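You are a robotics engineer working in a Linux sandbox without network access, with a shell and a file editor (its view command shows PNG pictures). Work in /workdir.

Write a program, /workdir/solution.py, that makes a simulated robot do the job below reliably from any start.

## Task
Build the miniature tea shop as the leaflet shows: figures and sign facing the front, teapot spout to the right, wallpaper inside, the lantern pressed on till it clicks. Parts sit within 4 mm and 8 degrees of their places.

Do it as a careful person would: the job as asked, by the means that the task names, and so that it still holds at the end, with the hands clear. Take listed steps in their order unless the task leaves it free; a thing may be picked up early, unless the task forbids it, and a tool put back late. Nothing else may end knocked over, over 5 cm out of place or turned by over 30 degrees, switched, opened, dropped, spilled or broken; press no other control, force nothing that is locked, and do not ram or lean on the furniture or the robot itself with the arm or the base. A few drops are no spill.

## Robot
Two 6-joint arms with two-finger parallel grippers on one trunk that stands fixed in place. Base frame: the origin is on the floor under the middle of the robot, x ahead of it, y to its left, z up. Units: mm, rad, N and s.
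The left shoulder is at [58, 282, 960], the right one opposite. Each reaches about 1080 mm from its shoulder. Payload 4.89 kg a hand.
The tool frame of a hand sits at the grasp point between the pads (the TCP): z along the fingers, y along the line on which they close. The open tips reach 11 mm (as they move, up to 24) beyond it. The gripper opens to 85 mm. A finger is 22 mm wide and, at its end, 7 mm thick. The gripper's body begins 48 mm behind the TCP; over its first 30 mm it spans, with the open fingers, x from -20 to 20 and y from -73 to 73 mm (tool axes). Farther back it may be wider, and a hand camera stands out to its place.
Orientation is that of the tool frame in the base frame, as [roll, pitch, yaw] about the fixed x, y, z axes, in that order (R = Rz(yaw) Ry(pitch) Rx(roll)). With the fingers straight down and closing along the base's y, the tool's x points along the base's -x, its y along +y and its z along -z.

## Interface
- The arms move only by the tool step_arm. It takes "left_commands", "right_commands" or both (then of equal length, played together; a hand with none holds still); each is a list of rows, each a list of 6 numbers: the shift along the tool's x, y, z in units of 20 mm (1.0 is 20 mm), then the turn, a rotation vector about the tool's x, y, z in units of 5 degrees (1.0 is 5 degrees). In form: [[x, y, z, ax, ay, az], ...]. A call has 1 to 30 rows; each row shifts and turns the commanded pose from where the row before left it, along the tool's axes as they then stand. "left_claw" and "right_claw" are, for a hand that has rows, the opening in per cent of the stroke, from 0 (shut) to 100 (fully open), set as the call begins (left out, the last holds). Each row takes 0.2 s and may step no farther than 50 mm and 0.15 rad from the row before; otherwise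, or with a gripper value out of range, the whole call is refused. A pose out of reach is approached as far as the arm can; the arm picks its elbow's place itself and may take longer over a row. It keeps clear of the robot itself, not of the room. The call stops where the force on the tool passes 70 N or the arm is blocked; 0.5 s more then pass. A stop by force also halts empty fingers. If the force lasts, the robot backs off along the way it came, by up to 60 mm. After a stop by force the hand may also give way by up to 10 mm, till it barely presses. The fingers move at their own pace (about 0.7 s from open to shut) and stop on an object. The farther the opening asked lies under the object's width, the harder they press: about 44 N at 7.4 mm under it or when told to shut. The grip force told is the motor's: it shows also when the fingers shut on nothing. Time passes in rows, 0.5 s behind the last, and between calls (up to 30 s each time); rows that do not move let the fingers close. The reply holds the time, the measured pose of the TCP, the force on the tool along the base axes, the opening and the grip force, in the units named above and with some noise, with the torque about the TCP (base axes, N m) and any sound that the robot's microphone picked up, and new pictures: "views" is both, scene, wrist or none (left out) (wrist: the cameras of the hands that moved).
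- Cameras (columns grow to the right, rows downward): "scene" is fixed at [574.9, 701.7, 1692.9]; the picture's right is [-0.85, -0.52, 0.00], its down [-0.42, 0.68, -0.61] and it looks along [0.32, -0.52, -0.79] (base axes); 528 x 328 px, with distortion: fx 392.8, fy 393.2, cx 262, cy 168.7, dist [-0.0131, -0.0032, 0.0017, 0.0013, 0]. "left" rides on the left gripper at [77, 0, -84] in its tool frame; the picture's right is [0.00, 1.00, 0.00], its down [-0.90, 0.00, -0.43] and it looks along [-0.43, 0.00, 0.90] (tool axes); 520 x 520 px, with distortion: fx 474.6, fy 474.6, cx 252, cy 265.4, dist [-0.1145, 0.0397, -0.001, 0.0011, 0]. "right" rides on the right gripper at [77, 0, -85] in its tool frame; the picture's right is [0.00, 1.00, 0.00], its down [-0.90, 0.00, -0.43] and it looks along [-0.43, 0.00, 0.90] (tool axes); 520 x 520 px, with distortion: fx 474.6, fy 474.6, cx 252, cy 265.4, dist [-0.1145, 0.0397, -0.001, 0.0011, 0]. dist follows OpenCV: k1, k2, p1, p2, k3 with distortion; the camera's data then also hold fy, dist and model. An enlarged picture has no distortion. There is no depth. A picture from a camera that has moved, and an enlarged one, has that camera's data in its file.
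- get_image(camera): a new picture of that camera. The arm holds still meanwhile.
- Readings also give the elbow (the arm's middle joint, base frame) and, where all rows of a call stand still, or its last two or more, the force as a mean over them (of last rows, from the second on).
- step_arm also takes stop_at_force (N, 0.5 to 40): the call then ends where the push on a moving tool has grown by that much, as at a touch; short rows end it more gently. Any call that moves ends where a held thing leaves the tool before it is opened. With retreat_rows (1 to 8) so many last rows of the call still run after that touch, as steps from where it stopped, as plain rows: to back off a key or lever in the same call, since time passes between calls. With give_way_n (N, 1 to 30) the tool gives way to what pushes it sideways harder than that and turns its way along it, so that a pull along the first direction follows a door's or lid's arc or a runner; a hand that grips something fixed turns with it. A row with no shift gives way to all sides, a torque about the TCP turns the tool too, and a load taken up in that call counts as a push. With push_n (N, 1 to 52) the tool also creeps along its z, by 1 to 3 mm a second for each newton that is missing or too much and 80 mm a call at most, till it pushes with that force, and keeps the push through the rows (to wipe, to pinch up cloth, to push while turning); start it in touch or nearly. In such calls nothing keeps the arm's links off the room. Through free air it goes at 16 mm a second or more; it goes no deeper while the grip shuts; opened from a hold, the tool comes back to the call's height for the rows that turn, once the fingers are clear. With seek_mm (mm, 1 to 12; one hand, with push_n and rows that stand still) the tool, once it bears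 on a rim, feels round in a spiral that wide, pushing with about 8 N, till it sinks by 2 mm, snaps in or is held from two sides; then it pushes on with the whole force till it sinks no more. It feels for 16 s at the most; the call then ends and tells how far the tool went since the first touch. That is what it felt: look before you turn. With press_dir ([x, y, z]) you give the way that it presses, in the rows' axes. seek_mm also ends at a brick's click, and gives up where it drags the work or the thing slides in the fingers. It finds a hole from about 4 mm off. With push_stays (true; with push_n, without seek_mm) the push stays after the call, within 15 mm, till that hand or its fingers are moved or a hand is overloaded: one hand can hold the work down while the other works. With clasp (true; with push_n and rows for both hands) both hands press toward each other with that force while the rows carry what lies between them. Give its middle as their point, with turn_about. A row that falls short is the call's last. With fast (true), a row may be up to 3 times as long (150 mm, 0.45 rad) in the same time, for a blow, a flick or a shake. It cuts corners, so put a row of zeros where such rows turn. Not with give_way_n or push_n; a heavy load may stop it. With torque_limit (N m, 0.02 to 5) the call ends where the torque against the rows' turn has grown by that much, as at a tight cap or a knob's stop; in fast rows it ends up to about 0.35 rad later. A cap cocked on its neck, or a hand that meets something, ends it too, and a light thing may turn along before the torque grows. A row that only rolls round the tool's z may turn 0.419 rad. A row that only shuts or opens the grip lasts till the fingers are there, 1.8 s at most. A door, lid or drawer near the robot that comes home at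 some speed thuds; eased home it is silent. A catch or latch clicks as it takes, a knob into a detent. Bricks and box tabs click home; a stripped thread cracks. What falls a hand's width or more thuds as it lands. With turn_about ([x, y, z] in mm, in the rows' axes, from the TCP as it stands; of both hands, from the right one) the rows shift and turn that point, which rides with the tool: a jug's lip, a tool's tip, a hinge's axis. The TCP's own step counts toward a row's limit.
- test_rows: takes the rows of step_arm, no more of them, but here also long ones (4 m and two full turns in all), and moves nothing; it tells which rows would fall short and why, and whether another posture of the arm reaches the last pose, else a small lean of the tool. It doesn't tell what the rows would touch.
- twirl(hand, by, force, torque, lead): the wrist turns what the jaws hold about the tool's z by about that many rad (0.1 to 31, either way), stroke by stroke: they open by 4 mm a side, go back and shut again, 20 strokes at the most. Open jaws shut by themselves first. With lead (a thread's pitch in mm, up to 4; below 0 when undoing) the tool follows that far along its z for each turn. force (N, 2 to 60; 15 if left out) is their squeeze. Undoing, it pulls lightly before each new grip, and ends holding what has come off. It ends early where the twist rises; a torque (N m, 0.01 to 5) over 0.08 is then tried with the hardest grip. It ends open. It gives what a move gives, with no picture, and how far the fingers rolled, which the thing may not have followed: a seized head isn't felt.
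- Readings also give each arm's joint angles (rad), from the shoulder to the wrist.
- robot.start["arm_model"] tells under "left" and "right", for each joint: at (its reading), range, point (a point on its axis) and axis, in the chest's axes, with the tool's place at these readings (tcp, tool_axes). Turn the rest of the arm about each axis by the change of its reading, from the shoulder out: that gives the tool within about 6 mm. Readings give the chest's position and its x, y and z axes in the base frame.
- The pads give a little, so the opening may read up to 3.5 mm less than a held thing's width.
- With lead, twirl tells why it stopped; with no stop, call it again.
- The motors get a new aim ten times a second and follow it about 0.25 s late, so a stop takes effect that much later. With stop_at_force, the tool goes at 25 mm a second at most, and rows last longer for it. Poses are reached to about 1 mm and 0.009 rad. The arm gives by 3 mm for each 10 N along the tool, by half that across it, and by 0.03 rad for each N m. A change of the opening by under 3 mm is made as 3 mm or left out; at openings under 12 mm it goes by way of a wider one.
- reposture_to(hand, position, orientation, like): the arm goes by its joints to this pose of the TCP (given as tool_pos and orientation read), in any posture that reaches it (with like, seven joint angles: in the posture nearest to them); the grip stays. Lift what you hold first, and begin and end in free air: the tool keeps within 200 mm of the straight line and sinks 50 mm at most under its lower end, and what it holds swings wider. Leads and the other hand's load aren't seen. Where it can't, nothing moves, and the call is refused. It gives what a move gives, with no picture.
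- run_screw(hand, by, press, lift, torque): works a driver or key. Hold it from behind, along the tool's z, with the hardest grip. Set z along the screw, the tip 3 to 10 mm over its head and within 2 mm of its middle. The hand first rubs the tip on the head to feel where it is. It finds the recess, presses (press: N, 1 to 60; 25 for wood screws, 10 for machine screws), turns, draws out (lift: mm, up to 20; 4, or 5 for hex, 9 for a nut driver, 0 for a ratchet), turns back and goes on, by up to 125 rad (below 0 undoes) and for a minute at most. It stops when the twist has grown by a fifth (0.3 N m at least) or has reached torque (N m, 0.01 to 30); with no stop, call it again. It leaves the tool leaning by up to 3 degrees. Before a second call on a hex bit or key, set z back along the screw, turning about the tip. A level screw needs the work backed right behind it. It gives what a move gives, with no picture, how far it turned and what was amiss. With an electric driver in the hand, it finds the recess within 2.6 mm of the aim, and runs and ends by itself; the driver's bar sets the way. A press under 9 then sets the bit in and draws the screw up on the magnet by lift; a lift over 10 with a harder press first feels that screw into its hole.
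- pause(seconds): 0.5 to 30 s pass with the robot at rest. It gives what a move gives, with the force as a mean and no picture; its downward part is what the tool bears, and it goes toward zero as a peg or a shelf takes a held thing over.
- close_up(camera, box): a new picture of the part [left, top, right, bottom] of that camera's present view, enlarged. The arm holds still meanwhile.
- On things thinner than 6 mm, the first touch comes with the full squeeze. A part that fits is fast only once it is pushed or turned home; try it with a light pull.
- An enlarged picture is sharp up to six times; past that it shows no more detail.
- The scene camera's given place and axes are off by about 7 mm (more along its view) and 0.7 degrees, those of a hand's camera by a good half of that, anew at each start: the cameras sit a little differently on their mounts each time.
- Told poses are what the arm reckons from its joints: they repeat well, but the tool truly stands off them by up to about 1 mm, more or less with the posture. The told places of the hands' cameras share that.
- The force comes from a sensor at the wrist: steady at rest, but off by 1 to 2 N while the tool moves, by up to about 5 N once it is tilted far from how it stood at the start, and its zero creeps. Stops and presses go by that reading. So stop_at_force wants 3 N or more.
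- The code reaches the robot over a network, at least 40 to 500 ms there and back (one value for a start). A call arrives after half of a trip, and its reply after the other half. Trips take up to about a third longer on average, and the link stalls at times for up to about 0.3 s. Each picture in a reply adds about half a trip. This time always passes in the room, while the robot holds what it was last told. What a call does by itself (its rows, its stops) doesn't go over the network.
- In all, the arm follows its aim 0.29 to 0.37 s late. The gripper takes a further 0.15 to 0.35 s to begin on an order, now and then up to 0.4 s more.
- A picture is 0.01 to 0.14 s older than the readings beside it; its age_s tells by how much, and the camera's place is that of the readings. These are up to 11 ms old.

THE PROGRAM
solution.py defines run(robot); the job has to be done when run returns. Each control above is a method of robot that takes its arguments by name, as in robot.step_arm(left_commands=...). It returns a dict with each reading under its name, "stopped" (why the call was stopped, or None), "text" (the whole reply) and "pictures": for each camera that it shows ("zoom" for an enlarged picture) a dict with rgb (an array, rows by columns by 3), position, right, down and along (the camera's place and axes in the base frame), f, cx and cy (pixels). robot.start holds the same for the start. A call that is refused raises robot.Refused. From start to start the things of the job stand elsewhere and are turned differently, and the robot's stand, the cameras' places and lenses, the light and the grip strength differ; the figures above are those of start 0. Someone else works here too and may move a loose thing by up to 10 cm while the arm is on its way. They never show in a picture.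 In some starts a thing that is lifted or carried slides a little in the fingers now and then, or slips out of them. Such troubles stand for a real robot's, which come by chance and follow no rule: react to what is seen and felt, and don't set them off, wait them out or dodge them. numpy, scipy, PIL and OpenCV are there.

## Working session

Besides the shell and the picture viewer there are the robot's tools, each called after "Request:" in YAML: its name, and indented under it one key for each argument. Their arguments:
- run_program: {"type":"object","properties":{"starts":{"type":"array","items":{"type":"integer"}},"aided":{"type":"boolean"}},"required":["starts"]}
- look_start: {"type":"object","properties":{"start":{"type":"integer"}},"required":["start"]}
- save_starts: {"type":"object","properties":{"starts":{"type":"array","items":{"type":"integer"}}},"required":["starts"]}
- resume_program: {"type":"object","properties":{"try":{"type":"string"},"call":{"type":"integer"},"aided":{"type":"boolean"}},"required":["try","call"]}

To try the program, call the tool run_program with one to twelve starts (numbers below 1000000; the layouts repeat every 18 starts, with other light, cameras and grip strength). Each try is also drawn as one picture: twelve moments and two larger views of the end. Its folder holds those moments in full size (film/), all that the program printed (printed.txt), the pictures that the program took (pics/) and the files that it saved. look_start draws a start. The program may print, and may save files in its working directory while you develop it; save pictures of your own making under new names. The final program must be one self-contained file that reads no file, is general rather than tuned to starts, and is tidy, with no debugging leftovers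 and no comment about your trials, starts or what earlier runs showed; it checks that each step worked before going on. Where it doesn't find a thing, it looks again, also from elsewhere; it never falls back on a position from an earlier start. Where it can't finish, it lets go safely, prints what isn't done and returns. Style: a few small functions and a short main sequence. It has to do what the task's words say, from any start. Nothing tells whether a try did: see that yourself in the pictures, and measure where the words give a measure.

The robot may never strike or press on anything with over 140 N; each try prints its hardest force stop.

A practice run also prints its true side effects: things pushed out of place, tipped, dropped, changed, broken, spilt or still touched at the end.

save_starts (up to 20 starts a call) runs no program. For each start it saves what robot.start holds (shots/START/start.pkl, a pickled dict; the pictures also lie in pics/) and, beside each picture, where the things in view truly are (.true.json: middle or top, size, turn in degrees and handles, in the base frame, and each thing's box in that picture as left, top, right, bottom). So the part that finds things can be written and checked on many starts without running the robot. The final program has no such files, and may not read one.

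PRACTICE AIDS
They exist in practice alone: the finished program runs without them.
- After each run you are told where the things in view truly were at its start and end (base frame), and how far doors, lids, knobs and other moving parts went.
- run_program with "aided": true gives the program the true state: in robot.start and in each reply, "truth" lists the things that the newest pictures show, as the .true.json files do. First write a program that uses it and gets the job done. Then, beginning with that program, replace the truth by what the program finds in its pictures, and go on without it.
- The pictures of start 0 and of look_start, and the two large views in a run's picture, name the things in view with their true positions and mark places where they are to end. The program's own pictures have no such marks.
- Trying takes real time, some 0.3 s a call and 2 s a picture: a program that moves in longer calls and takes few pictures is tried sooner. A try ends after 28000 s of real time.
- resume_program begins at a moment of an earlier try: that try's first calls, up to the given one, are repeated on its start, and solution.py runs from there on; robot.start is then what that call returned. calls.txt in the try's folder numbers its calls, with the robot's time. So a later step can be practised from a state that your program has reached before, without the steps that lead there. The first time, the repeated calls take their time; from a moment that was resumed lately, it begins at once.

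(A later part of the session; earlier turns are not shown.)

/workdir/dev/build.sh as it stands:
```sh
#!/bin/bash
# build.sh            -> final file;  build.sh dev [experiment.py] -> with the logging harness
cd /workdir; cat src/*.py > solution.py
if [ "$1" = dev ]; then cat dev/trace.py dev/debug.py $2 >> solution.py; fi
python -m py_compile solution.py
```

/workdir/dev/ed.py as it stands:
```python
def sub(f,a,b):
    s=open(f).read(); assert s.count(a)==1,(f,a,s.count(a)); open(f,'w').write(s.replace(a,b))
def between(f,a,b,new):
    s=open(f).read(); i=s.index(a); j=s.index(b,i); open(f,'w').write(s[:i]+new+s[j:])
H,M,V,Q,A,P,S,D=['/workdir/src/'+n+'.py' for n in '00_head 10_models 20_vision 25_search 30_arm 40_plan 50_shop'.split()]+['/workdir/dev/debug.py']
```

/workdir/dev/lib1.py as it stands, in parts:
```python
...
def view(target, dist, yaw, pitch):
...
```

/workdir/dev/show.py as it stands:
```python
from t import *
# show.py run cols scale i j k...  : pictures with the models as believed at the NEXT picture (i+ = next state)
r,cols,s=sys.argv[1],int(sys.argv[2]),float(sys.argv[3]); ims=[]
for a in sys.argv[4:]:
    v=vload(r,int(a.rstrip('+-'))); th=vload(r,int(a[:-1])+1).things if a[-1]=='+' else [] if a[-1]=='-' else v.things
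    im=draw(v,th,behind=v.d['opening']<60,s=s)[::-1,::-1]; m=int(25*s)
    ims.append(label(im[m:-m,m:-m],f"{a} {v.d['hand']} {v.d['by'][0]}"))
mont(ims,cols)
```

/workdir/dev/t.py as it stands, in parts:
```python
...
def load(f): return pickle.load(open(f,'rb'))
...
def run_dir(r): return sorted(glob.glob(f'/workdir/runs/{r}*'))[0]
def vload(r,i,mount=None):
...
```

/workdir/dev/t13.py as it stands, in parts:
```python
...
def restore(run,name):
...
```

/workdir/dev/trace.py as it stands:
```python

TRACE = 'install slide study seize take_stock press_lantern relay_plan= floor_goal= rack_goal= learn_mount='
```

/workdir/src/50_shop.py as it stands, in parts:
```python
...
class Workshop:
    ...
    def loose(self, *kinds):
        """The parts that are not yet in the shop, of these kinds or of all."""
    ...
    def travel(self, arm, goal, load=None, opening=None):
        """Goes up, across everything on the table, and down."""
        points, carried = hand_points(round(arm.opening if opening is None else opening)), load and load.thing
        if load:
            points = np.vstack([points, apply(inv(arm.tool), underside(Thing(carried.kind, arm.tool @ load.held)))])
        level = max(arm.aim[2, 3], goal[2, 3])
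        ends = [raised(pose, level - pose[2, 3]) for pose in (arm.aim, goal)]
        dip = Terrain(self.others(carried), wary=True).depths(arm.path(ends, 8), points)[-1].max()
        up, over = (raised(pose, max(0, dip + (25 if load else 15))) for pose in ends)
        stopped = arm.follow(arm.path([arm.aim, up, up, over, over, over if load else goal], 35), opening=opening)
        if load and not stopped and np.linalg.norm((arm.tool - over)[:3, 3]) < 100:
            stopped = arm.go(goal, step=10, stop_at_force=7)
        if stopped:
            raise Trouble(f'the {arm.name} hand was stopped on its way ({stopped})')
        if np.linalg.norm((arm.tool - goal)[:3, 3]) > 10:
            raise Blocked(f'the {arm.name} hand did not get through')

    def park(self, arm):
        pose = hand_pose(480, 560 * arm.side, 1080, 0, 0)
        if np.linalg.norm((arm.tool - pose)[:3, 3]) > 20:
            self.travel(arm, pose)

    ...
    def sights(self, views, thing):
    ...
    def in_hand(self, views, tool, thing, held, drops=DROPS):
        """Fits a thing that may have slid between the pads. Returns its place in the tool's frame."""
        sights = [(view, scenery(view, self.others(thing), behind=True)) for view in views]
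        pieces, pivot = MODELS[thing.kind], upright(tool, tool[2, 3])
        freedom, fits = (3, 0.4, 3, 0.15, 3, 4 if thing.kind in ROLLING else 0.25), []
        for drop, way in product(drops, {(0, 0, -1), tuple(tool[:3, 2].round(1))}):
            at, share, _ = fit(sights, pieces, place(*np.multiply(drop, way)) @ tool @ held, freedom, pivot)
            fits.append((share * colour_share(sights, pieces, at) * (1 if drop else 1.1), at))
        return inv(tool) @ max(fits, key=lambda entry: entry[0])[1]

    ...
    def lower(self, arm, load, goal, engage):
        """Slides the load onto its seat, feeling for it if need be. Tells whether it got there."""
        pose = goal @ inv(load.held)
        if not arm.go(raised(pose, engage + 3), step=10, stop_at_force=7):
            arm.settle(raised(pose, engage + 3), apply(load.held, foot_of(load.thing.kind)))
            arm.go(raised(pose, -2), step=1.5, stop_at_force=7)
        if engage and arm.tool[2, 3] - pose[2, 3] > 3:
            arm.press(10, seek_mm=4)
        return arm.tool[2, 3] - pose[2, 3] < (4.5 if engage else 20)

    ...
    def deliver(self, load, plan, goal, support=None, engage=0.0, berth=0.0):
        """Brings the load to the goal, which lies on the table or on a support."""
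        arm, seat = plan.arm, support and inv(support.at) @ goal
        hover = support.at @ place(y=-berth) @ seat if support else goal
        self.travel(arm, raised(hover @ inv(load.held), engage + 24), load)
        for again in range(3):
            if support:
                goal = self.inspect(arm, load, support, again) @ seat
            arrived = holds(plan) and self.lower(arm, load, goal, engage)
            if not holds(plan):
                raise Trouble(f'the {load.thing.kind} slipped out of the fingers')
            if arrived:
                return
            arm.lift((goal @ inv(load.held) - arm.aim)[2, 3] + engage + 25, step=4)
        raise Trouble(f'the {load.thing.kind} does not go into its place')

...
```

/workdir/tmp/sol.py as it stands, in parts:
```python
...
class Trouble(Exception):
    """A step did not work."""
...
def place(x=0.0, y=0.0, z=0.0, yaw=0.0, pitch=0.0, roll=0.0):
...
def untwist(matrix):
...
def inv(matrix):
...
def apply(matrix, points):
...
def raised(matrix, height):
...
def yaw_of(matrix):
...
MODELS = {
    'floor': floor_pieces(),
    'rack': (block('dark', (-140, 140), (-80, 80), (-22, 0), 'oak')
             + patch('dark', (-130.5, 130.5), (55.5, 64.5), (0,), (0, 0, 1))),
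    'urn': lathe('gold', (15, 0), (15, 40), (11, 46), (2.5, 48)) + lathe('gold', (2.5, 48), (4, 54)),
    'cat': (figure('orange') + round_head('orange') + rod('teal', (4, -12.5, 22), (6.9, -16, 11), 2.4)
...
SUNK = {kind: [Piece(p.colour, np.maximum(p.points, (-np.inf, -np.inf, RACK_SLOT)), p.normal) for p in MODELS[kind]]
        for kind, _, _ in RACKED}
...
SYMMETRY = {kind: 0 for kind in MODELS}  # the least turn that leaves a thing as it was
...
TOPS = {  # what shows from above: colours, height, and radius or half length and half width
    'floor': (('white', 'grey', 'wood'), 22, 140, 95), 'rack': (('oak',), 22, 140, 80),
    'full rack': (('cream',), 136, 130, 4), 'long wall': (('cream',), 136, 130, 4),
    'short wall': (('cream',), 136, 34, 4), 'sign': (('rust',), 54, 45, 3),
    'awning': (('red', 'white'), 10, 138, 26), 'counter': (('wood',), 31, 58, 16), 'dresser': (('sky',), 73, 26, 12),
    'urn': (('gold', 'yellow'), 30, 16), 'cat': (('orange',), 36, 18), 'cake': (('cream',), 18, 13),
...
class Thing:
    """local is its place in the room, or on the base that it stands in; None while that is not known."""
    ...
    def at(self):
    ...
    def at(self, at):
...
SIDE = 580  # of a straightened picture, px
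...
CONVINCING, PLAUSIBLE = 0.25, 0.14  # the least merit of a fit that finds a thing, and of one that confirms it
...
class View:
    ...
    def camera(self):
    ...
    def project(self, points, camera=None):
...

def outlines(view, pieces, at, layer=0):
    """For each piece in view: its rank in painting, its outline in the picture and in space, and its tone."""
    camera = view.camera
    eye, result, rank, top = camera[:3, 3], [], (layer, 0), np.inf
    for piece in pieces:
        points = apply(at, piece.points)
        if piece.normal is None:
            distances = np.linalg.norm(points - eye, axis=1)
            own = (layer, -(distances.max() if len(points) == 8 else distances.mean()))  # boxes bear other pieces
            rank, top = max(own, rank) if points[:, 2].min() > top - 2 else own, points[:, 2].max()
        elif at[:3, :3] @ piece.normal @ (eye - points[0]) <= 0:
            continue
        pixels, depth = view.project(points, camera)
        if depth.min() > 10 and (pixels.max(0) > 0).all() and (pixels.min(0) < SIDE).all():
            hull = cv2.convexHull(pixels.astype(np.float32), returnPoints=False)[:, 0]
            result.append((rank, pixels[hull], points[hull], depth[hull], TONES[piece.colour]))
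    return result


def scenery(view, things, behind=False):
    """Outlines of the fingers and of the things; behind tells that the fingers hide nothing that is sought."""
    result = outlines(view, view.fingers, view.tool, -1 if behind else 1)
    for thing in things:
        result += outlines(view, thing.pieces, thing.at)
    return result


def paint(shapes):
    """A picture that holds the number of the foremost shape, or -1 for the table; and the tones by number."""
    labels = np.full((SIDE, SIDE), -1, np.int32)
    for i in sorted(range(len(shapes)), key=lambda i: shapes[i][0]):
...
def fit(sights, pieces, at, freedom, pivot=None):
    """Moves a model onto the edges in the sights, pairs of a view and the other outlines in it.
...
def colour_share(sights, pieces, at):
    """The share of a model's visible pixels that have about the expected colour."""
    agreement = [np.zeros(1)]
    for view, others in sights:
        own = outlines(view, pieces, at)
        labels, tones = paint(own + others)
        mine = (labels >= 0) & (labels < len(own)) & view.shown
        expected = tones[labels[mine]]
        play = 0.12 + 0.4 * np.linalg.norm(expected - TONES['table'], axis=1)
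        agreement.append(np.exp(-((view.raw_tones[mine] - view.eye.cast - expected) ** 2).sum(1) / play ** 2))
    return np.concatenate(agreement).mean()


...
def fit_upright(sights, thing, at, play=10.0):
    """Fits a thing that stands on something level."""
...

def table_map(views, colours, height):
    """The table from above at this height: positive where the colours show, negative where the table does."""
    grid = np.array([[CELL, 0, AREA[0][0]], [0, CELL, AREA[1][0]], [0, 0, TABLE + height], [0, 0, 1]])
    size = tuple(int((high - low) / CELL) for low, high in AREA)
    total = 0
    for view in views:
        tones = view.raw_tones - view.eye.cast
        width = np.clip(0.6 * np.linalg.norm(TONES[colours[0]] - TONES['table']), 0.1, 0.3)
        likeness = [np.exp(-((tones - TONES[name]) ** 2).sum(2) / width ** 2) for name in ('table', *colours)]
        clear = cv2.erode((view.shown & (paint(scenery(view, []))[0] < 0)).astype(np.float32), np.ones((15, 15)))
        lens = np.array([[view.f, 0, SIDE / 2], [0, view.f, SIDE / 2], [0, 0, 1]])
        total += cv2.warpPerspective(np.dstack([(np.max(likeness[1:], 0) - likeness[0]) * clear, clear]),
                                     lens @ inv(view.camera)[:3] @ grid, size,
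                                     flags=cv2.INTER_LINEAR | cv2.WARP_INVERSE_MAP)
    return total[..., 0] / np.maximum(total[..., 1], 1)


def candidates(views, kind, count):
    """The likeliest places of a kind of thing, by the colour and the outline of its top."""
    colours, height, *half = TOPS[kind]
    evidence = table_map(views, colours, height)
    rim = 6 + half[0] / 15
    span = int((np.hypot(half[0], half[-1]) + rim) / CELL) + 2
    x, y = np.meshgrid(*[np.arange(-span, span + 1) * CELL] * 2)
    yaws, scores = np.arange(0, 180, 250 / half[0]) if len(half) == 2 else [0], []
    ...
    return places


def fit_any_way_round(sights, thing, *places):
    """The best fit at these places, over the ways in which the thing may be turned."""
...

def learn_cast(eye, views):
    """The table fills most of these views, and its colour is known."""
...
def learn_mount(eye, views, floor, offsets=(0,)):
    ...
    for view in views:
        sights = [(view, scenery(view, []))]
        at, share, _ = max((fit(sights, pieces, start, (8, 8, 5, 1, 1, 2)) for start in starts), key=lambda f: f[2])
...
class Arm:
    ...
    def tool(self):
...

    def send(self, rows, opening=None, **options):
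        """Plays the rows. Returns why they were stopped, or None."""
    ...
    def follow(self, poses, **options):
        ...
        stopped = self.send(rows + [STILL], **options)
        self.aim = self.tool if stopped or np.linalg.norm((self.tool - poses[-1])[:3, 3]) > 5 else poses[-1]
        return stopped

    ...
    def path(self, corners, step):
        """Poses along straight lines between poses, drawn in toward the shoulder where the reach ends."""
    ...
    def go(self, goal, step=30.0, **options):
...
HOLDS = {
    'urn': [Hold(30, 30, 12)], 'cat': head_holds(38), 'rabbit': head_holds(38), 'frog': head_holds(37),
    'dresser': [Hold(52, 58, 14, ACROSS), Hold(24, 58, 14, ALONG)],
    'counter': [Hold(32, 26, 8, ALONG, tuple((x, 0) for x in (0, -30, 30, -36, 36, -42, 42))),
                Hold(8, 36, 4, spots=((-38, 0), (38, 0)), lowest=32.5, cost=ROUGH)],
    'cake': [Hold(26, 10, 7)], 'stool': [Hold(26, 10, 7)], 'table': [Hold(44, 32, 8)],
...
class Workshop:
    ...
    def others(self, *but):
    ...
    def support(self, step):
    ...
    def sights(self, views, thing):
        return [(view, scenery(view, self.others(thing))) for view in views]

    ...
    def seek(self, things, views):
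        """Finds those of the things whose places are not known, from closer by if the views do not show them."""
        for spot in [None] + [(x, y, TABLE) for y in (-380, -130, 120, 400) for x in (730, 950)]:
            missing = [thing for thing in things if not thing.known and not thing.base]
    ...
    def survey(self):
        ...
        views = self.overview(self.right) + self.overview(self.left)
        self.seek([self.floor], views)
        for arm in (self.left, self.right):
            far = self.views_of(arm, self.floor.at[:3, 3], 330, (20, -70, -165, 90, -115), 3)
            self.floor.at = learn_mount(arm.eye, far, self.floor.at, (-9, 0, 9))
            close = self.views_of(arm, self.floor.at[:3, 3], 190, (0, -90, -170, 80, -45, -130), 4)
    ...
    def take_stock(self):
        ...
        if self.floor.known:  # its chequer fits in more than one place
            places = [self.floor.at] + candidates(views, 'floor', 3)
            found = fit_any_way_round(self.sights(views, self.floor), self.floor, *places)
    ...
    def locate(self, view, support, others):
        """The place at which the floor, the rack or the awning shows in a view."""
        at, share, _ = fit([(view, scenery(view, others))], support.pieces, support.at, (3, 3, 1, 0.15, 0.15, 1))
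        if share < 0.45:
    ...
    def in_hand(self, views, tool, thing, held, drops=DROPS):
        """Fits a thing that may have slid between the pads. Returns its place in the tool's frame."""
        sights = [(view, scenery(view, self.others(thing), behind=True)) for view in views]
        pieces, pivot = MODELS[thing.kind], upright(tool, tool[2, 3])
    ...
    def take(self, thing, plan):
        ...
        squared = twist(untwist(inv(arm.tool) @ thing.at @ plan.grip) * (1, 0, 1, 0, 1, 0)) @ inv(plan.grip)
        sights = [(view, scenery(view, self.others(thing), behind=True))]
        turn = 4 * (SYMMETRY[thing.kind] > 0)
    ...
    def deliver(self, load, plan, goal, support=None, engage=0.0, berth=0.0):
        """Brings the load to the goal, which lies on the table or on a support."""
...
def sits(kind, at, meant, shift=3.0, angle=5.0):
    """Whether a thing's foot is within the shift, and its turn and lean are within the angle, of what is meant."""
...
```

```bash
cd /workdir; sed -n '700,708p' runs/020_start78/calls.txt | cut -c1-300; ls runs/020_start78 | grep -v "^v\|^ck"; cd dev; python show.py 020_start74 2 0.9 25- 26-; cp ../tmp/a.png ../tmp/b.png;  python show.py 020_start81 2 0.9 123- 124-; python -c "
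import cv2,numpy as np
a,b=cv2.imread('/workdir/tmp/a.png'),cv2.imread('/workdir/tmp/b.png'); cv2.imwrite('/workdir/tmp/a.png',cv2.resize(np.hstack([b,a]),None,fx=.7,fy=.7,interpolation=cv2.INTER_AREA))"
```

```text
700 1805.5 s step_arm
701 1807.6 s step_arm
702 1809.3 s step_arm
703 1810.8 s step_arm
704 1817.2 s step_arm
705 1824.1 s step_arm
706 1824.3 s get_image
707 1828.1 s step_arm
708 1828.3 s get_image
calls.txt
film
film.png
log.txt
pics
printed.txt
solution.py
```

View /workdir/tmp/a.png

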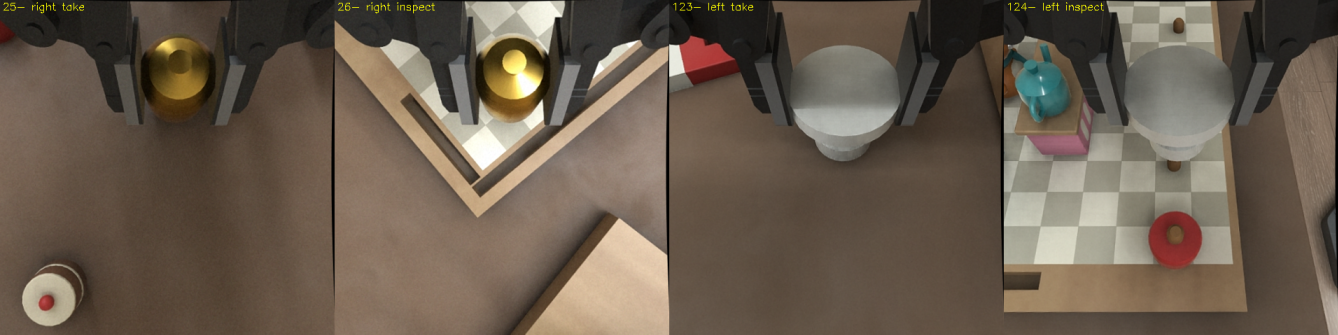

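```bash
cd /workdir/dev; python - <<'EOF'
from ed import *
sub(V,'''def outlines(view, pieces, at, layer=0):''','''def in_front(points, camera):
    """The corners of a box or a patch, cut off where it reaches round behind the camera."""
    depth = (points - camera[:3, 3]) @ camera[:3, 2] - 40
    ahead = depth > 0
    a, b = points[ahead, None], points[None, ~ahead]
    part = depth[ahead, None] / (depth[ahead, None] - depth[None, ~ahead])
    return np.vstack([points[ahead], (a + part[..., None] * (b - a)).reshape(-1, 3)])


def outlines(view, pieces, at, layer=0):''')
sub(V,'''        if depth.min() > 10 and (pixels.max(0) > 0).all() and (pixels.min(0) < SIDE).all():''',
'''        if len(points) <= 8 and depth.min() < 40 < depth.max():
            points = in_front(points, camera)
            pixels, depth = view.project(points, camera)
        if depth.min() > 10 and (pixels.max(0) > 0).all() and (pixels.min(0) < SIDE).all():''')
EOF
cat > t22.py <<'EOF'
from t import *
for r in sys.argv[1:]:
    prev=None; out=[]
    for f in sorted(glob.glob(run_dir(r)+'/v*.pkl')):
        d=load(f); i=int(f[-7:-4])
        if d['by'][0]=='take': prev=i
        if d['by'][0]!='inspect' or i!=prev+1: continue
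        a,b=vload(r,prev),vload(r,i)
        th=min(a.things,key=lambda t:np.linalg.norm(apply(t.at,(0,0,HOLDS[t.kind][0].z if t.kind in HOLDS else 999))-a.tool[:3,3])+50*(t.kind=='floor'))
        if th.kind in SUNK: continue
        s=NS(others=lambda t:[x for x in a.things if x is not th])
        held=inv(a.tool)@th.at
        seen=Workshop.in_hand(s,[a],a.tool,th,held,(0,)); now=Workshop.in_hand(s,[b],b.tool,th,seen)
        if not sits(th.kind,now,seen,1.8,3):
            m=[]
            for v,h in ((a,seen),(b,seen),(b,now)):
                si=[(v,scenery(v,s.others(0),True))]; sh=fit(si,MODELS[th.kind],v.tool@h,np.zeros(6))[1]; m+=[sh,colour_share(si,MODELS[th.kind],v.tool@h)]
            tt=[t for t in b.truth if t.kind==th.kind]; tz=min((t.at[2,3]-(b.tool@held)[2,3] for t in tt),key=abs,default=99)
            print(r[4:],i,th.kind,untwist(inv(seen)@now).round(1),np.round(m,2),'true dz',round(tz,1),flush=True)
EOF
(python t22.py 018_start38 018_start41 018_start50 019_start54 019_start57 017_start37 > ../tmp/o1.txt &  python t22.py 019_start64 020_start74 020_start75 020_start78 020_start81 020_start72 > ../tmp/o2.txt; wait); cat ../tmp/o1.txt ../tmp/o2.txt | sed 's/  */ /g'
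```

```text
start38 63 table [ 0.1 -0. -8.9 -0. -0. -0. ] [0.77 0.54 0.24 0.64 0.28 0.74] true dz 0.0
start41 75 table [ 1. -0.1 -6.8 0. -1.6 -0. ] [0.76 0.61 0.18 0.49 0.27 0.57] true dz -0.2
start54 72 teapot [-1.1 0.3 1.8 0.3 1.9 0.2] [0.6 0.48 0.59 0.47 0.75 0.46] true dz -0.2
start54 91 frog [ -0.7 -0. -0.3 -0.7 0.1 -10.3] [0.53 0.62 0.16 0.6 0.54 0.7 ] true dz 0.1
start57 45 cat [ 0.3 0.8 -1.5 -0.5 -0. 3.9] [0.62 0.58 0.3 0.64 0.65 0.67] true dz 1.0
start57 55 dresser [ -0.2 -0.4 -11.3 -0.1 -0. 0.2] [0.5 0.59 0.11 0.5 0.37 0.6 ] true dz -11.2
start57 115 lantern [ 0.6 0. -2.4 0. 1.3 0. ] [0.7 0.63 0.53 0.73 0.79 0.74] true dz 99
start74 26 urn [-0.1 -0.6 -2.7 -1.6 0.3 -0. ] [0.41 0.58 0.29 0.5 0.67 0.51] true dz -0.8
start81 101 counter [ 1.3 0.1 -1.9 0.1 -2.7 0.1] [0.82 0.28 0.31 0.71 0.67 0.72] true dz -4.4
start81 124 table [-0.9 -0.1 -9. 0. 1.9 0. ] [0.75 0.47 0.2 0.38 0.21 0.46] true dz -0.4
start72 41 cat [-0.2 0.6 -1.7 -0.7 -0. 0.4] [0.7 0.67 0.62 0.69 0.67 0.7 ] true dz 0.8
start72 50 dresser [ 2.2 -0.6 0.5 -0.4 -2.7 -0. ] [0.78 0.86 0.19 0.83 0.84 0.85] true dz 0.2
start72 86 dresser [ 1.5 -0.5 -1.7 -0.1 -1.9 -0.2] [0.79 0.87 0.07 0.87 0.39 0.9 ] true dz -3.1
start72 98 dresser [-1.8 -0.8 -1.2 -0.3 2.6 0.1] [0.51 0.87 0.34 0.86 0.75 0.85] true dz 0.0
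start72 110 dresser [ 0.6 -0.2 -4.8 -0. -1. -0.1] [0.82 0.85 0.09 0.8 0.3 0.83] true dz -6.9
```

```bash
cd /workdir/dev; python - <<'EOF'
from ed import *
sub(A,'''    def send(self, rows''','''    def distance(self, pose):
        return np.linalg.norm((self.tool - pose)[:3, 3])

    def send(self, rows''')
sub(A,'''        self.aim = self.tool if stopped or np.linalg.norm((self.tool - poses[-1])[:3, 3]) > 5 else poses[-1]
''','''        astray = self.distance(poses[-1]) > 5 or np.linalg.norm(untwist(inv(self.tool) @ poses[-1])[3:]) > 1
        self.aim = self.tool if stopped or astray else poses[-1]
''')
between(S,'''        stopped = arm.follow(arm.path([arm.aim, up, up''','''        if stopped:
            raise Trouble(f'the {arm.name} hand was stopped''','''        end = over if load else goal
        stopped = arm.follow(arm.path([arm.aim, up, up, over, over, end], 35), opening=opening)
        if not stopped and arm.distance(end) < 100 and arm.distance(goal) > 5:
            stopped = arm.go(goal, step=10, stop_at_force=7)
''')
sub(S,"if np.linalg.norm((arm.tool - goal)[:3, 3]) > 10:","if arm.distance(goal) > 10:")
sub(S,"if np.linalg.norm((arm.tool - pose)[:3, 3]) > 20:","if arm.distance(pose) > 20:")
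sub(S,"colour_share(sights, pieces, at) * (1 if drop else 1.1), at))","colour_share(sights, pieces, at) - 0.08 * (drop > 0), at))")
sub(S,"arm.go(raised(pose, -2), step=1.5, stop_at_force=7)","arm.go(raised(pose, -12), step=1.5, stop_at_force=6)")
sub(S,"for again in range(3):","for again in range(5):")
EOF
cat ed.py; sed -n 76,92p ../src/50_shop.py
cat > t23.py <<'EOF'
from t import *
from t13 import restore
r='020_start81'; s=restore(r,'s')
by=[(i,load(f)['by'][:3],load(f)['hand']) for i,f in enumerate(sorted(glob.glob(run_dir(r)+'/v*.pkl'))[:66])]
print([(i,b[1],h[0]) for i,b,h in by])
def V(i):
    v=vload(r,i); v.eye=(s.left if v.d['hand']=='left' else s.right).eye; return v
c=s.loose('counter')[0]
for i in range(0,40):
    v=V(i); uv,d=v.project(c.at[:3,3])
    if (abs(uv-290)<290).all():
        f=fit_any_way_round(s.sights([v],c),c,c.at); k=candidates([v],'counter',3); print(i,uv.round(),round(f.merit,2),f.count,[round(np.linalg.norm((a-c.at)[:2,3])) for a in k])
EOF
python t23.py
```

```text
def sub(f,a,b):
    s=open(f).read(); assert s.count(a)==1,(f,a,s.count(a)); open(f,'w').write(s.replace(a,b))
def between(f,a,b,new):
    s=open(f).read(); i=s.index(a); j=s.index(b,i); open(f,'w').write(s[:i]+new+s[j:])
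H,M,V,Q,A,P,S,D=['/workdir/src/'+n+'.py' for n in '00_head 10_models 20_vision 25_search 30_arm 40_plan 50_shop'.split()]+['/workdir/dev/debug.py']
            raise Trouble(f'the {arm.name} hand was stopped on its way ({stopped})')
        if arm.distance(goal) > 10:
            raise Blocked(f'the {arm.name} hand did not get through')

    def park(self, arm):
        pose = hand_pose(480, 560 * arm.side, 1080, 0, 0)
        if arm.distance(pose) > 20:
            self.travel(arm, pose)

    def partner(self, arm):
        return self.left if arm is self.right else self.right

    def nearest_arm(self, point):
        return min(self.arms, key=lambda arm: np.linalg.norm(arm.base - point[:2]))

    # ---- looking

[(0, 'survey', 'r'), (1, 'survey', 'r'), (2, 'survey', 'r'), (3, 'survey', 'l'), (4, 'survey', 'l'), (5, 'survey', 'l'), (6, 'seek', 'r'), (7, 'seek', 'r'), (8, 'seek', 'r'), (9, 'seek', 'r'), (10, 'seek', 'r'), (11, 'seek', 'r'), (12, 'survey', 'l'), (13, 'survey', 'l'), (14, 'survey', 'l'), (15, 'survey', 'l'), (16, 'survey', 'l'), (17, 'survey', 'l'), (18, 'survey', 'l'), (19, 'survey', 'r'), (20, 'survey', 'r'), (21, 'survey', 'r'), (22, 'survey', 'r'), (23, 'survey', 'r'), (24, 'survey', 'r'), (25, 'survey', 'r'), (26, 'seek', 'r'), (27, 'seek', 'r'), (28, 'seek', 'r'), (29, 'seek', 'r'), (30, 'seek', 'r'), (31, 'seek', 'r'), (32, 'seek', 'r'), (33, 'seek', 'r'), (34, 'seek', 'l'), (35, 'seek', 'l'), (36, 'seek', 'l'), (37, 'seek', 'l'), (38, 'seek', 'l'), (39, 'seek', 'l'), (40, 'seek', 'l'), (41, 'seek', 'l'), (42, 'survey', 'r'), (43, 'survey', 'r'), (44, 'survey', 'r'), (45, 'survey', 'l'), (46, 'survey', 'l'), (47, 'survey', 'l'), (48, 'survey', 'l'), (49, 'survey', 'l'), (50, 'survey', 'l'), (51, 'survey', 'l'), (52, 'survey', 'l'), (53, 'survey', 'l'),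 (54, 'survey', 'l'), (55, 'survey', 'r'), (56, 'survey', 'r'), (57, 'survey', 'r'), (58, 'survey', 'r'), (59, 'survey', 'r'), (60, 'survey', 'r'), (61, 'survey', 'r'), (62, 'seek', 'r'), (63, 'seek', 'r'), (64, 'take', 'r'), (65, '_take2', 'r')]
0 [440. 333.] 0.63 159 [1, 24, 25]
6 [100. 294.] 0.5 172 [13, 12, 37]
7 [453. 182.] 0.45 270 [1, 25, 24]
9 [570. 424.] 0.01 2 [230, 406, 186]
13 [ 43. 552.] 0.0 0 [457, 596, 703]
26 [ 99. 292.] 0.44 168 [13, 12, 241]
27 [455. 181.] 0.47 262 [1, 25, 24]
29 [569. 422.] 0.0 1 [407, 230, 186]
```

```bash
cd /workdir/dev; cat >> t23.py <<'EOF'
print('---')
for ix in ((26,27),(62,63),(0,1,2,3,4,5,12,13,14,19,20,21)):
    vs=[V(i) for i in ix]; k=candidates(vs,'counter',5); si=s.sights(vs,c)
    print(ix,[(a[:2,3].round(),round(yaw_of(a)),round(fit_any_way_round(si,c,a).merit,2)) for a in k], c.at[:2,3],yaw_of(c.at))
print([(t.kind,t.at[:2,3].round()) for t in vload(r,26).things])
EOF
python t23.py | sed -n '/---/,$p' | sed 's/array//g; s/  */ /g'
```

```text
---
(26, 27) [(([ 737., -511.]), 99, np.float64(0.24)), (([ 743., -544.]), 99, np.float64(0.25)), (([ 731., -487.]), 103, np.float64(0.19)), (([ 617., -151.]), 91, np.float64(0.06)), (([ 638., -568.]), 164, np.float64(0.0))] [ 739.51 -523.32] 100.97283821706792
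(62, 63) [(([ 740., -523.]), 99, np.float64(0.46)), (([ 734., -499.]), 99, np.float64(0.25)), (([ 743., -547.]), 99, np.float64(0.26)), (([ 749., -571.]), 103, np.float64(0.22)), (([ 731., -475.]), 99, np.float64(0.17))] [ 739.51 -523.32] 100.97283821706792
(0, 1, 2, 3, 4, 5, 12, 13, 14, 19, 20, 21) [(([926., 437.]), 0, np.float64(0.12)), (([881., 398.]), 86, np.float64(0.14)), (([ 740., -523.]), 99, np.float64(0.63)), (([899., 437.]), 0, np.float64(0.07)), (([953., 437.]), 0, np.float64(0.13))] [ 739.51 -523.32] 100.97283821706792
[('floor', ([889., -6.])), ('rack', ([945., 313.])), ('urn', ([ 674., -129.])), ('cat', ([ 801., -305.])), ('dresser', ([ 830., -489.])), ('cake', ([ 979., -302.])), ('teapot', ([ 877., -269.])), ('stool', ([ 743., -412.])), ('table', ([734., 25.])), ('stool', ([ 905., -213.])), ('frog', ([ 680., -306.])), ('rabbit', ([ 665., -374.])), ('plant pot', ([ 755., -209.])), ('lamp post', ([ 892., -344.])), ('bush', ([667., -38.])), ('lantern', ([ 818., -385.])), ('awning', ([754., 417.])), ('long wall', ([1005., 312.])), ('short wall', ([946., 383.])), ('short wall', ([943., 243.])), ('sign', ([885., 314.]))]
```

```bash
cd /workdir/dev; python - <<'EOF'
from ed import *
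sub(Q,'''def table_map(views, colours, height):
    """The table from above at this height: positive where the colours show, negative where the table does."""''','''def table_map(sights, colours, height):
    """The table from above at this height: positive where the colours show, negative where the table does."""''')
sub(Q,'''    for view in views:
        tones = view.raw_tones''','''    for view, others in sights:
        tones = view.raw_tones''')
sub(Q,"(paint(scenery(view, []))[0] < 0)","(paint(others)[0] < 0)")
sub(Q,'''def candidates(views, kind, count):''','''def candidates(sights, kind, count):''')
sub(Q,"table_map(views, colours, height)","table_map(sights, colours, height)")
between(Q,'def fit_any_way_round','def learn_cast','''def best_of(fits):
    return max(fits, key=lambda found: found.merit * found.count)


def fit_any_way_round(sights, thing, *places):
    """The best fit at these places, over the ways in which the thing may be turned."""
    oblong = len(TOPS[thing.kind]) == 4
    turns = [0] if SYMMETRY[thing.kind] < 360 else range(0, 360, 180 if oblong else 30)
    back = 60 if thing.kind == 'full rack' else 0  # a full rack is spotted by its long wall
    return best_of(fit_upright(sights, thing, at @ place(yaw=turn) @ place(shift, -back))
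                   for at, turn, shift in product(places, turns, (0, -12, 12) if oblong else (0,)))


def detect(views, sought, known):
    """Seeks things on the table among the known ones, and gives each that it finds its place."""
    sights, fits, kinds = sights_of(views, known), [], [thing.kind for thing in sought]
    for kind in sorted(set(kinds)):
        for at in candidates(sights, kind, 2 + kinds.count(kind)):
            fits.append((kind, fit_any_way_round(sights, Thing(kind), at)))
    for kind, found in sorted(fits, key=lambda entry: -entry[1].merit):
        taken = any(np.linalg.norm((thing.at - found.at)[:2, 3]) < 20 for thing in known + sought if thing.known)
        waiting = [thing for thing in sought if thing.kind == kind and not thing.known]
        if found.merit > CONVINCING and waiting and not taken:
            waiting[0].at = found.at


def spot_floor(views):
    """The floor's place in the one view that shows it best, since the views may still disagree; or None."""
    found = best_of(fit_any_way_round([sight], Thing('floor'), *candidates([sight], 'floor', 2))
                    for sight in sights_of(views, []))
    return found.at if found.merit > CONVINCING else None


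''')
sub(Q,"sights = [(view, scenery(view, []))]","sights = sights_of([view], [])")
sub(V,'''def scenery(view, things, behind=False):
    """Outlines of the fingers and of the things; behind tells that the fingers hide nothing that is sought."""
    result = outlines(view, view.fingers, view.tool, -1 if behind else 1)
    for thing in things:
        result += outlines(view, thing.pieces, thing.at)
    return result
''','''def scenery(view, things, behind=False):
    """Outlines of the fingers and of the things; behind tells that the fingers hide nothing that is sought."""
    result = outlines(view, view.fingers, view.tool, -1 if behind else 1)
    for thing in things:
        result += outlines(view, thing.pieces, thing.at)
    return result


def sights_of(views, things, behind=False):
    return [(view, scenery(view, things, behind)) for view in views]
''')
sub(S,"return [(view, scenery(view, self.others(thing))) for view in views]","return sights_of(views, self.others(thing))")
sub(S,"fit([(view, scenery(view, others))], support.pieces","fit(sights_of([view], others), support.pieces")
sub(S,"sights = [(view, scenery(view, self.others(thing), behind=True)) for view in views]","sights = sights_of(views, self.others(thing), behind=True)")
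sub(S,"sights = [(view, scenery(view, self.others(thing), behind=True))]","sights = sights_of([view], self.others(thing), behind=True)")
sub(S,"for spot in [None] + [(x, y","for spot in [None] * 2 + [(x, y")
sub(S,"        self.seek([self.floor], views)\n","        self.floor.local = spot_floor(views)\n        self.seek([self.floor], views)\n")
sub(S,"self.floor.at, (-9, 0, 9))","self.floor.at, (-15, -5, 5, 15))")
sub(S,"candidates(views, 'floor', 3)","candidates(sights_of(views, []), 'floor', 3)")
EOF
cat > t24.py <<'EOF'
from t import *
for r in sys.argv[1:]:
    vs=[vload(r,i) for i in range(6)]
    learn_cast(vs[0].eye,vs[:2]); learn_cast(vs[3].eye,vs[3:5])
    for v in vs[1:3]: v.eye=vs[0].eye
    for v in vs[4:]: v.eye=vs[3].eye
    T=[t for v in vs for t in v.truth if t.kind=='floor'][0]; t0=time.time()
    f=best_of(fit_any_way_round([sight], Thing('floor'), *candidates([sight], 'floor', 2)) for sight in sights_of(vs, []))
    print(r,untwist(inv(T.at)@f.at)[[0,1,5]].round(1),round(f.merit,2),f.count,round(time.time()-t0),flush=True)
EOF
(python t24.py 018_start38 018_start41 018_start50 019_start54 019_start56 019_start57 017_start37 > ../tmp/o1.txt &  python t24.py 019_start64 020_start74 020_start75 020_start78 020_start81 020_start72 020_start82 > ../tmp/o2.txt; wait); cat ../tmp/o1.txt ../tmp/o2.txt | sed 's/  */ /g'
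```

```text
018_start38 [ 2.8 1.8 -0.4] 0.83 1899 6
018_start41 [ 1.8 -4.6 0.1] 0.84 1897 6
018_start50 [-1. -6.3 -0.6] 0.67 1527 5
019_start54 [-2.1 4.2 0.5] 0.84 1920 5
019_start56 [-5. 3.4 -0.1] 0.82 1890 6
019_start57 [-5.5 3.5 -0.1] 0.84 1037 6
017_start37 [-2.7 2.4 -0.5] 0.8 1492 6
019_start64 [-4.9 -0.6 -0.1] 0.73 1896 6
020_start74 [ 7.5 -6.9 -0.5] 0.83 1862 6
020_start75 [-2.1 -2.5 0.2] 0.77 1776 5
020_start78 [ 3.5 -6.4 -0. ] 0.84 1601 6
020_start81 [-1.3 -2.4 0.1] 0.7 1656 6
020_start72 [ 5.6 -1.9 0.2] 0.8 1299 6
020_start82 [-12.4 0.2 -0.8] 0.67 1306 6
```

```bash
cd /workdir/dev; cat > t25.py <<'EOF'
from t import *
for r in sys.argv[1:]:
    out=[]; t0=time.time()
    for f in sorted(glob.glob(run_dir(r)+'/v*.pkl')):
        d=load(f); i=int(f[-7:-4])
        if d['by'][0]!='inspect': continue
        v=vload(r,i); fl=v.things[0]
        at,sh,n=fit(sights_of([v],v.things[1:]),fl.pieces,fl.at,(3,3,1,.15,.15,1)); out.append(round(sh*100))
    print(r,out,round(time.time()-t0))
EOF
python t25.py 020_start72 020_start81 020_start78; cd ..; bash dev/build.sh dev
```

```text
020_start72 [88, 92, 83, 84, 85, 82, 82, 82] 0
020_start81 [84, 90, 58, 66, 92, 91, 75, 78, 75, 55, 77, 67, 94, 75, 97, 72, 74, 73, 75, 79, 29, 89] 1
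020_start78 [87, 92, 84, 68, 88, 92, 77, 70, 84, 87, 75, 78, 90, 78, 96, 58, 67, 57, 68, 88, 39, 89] 1
```

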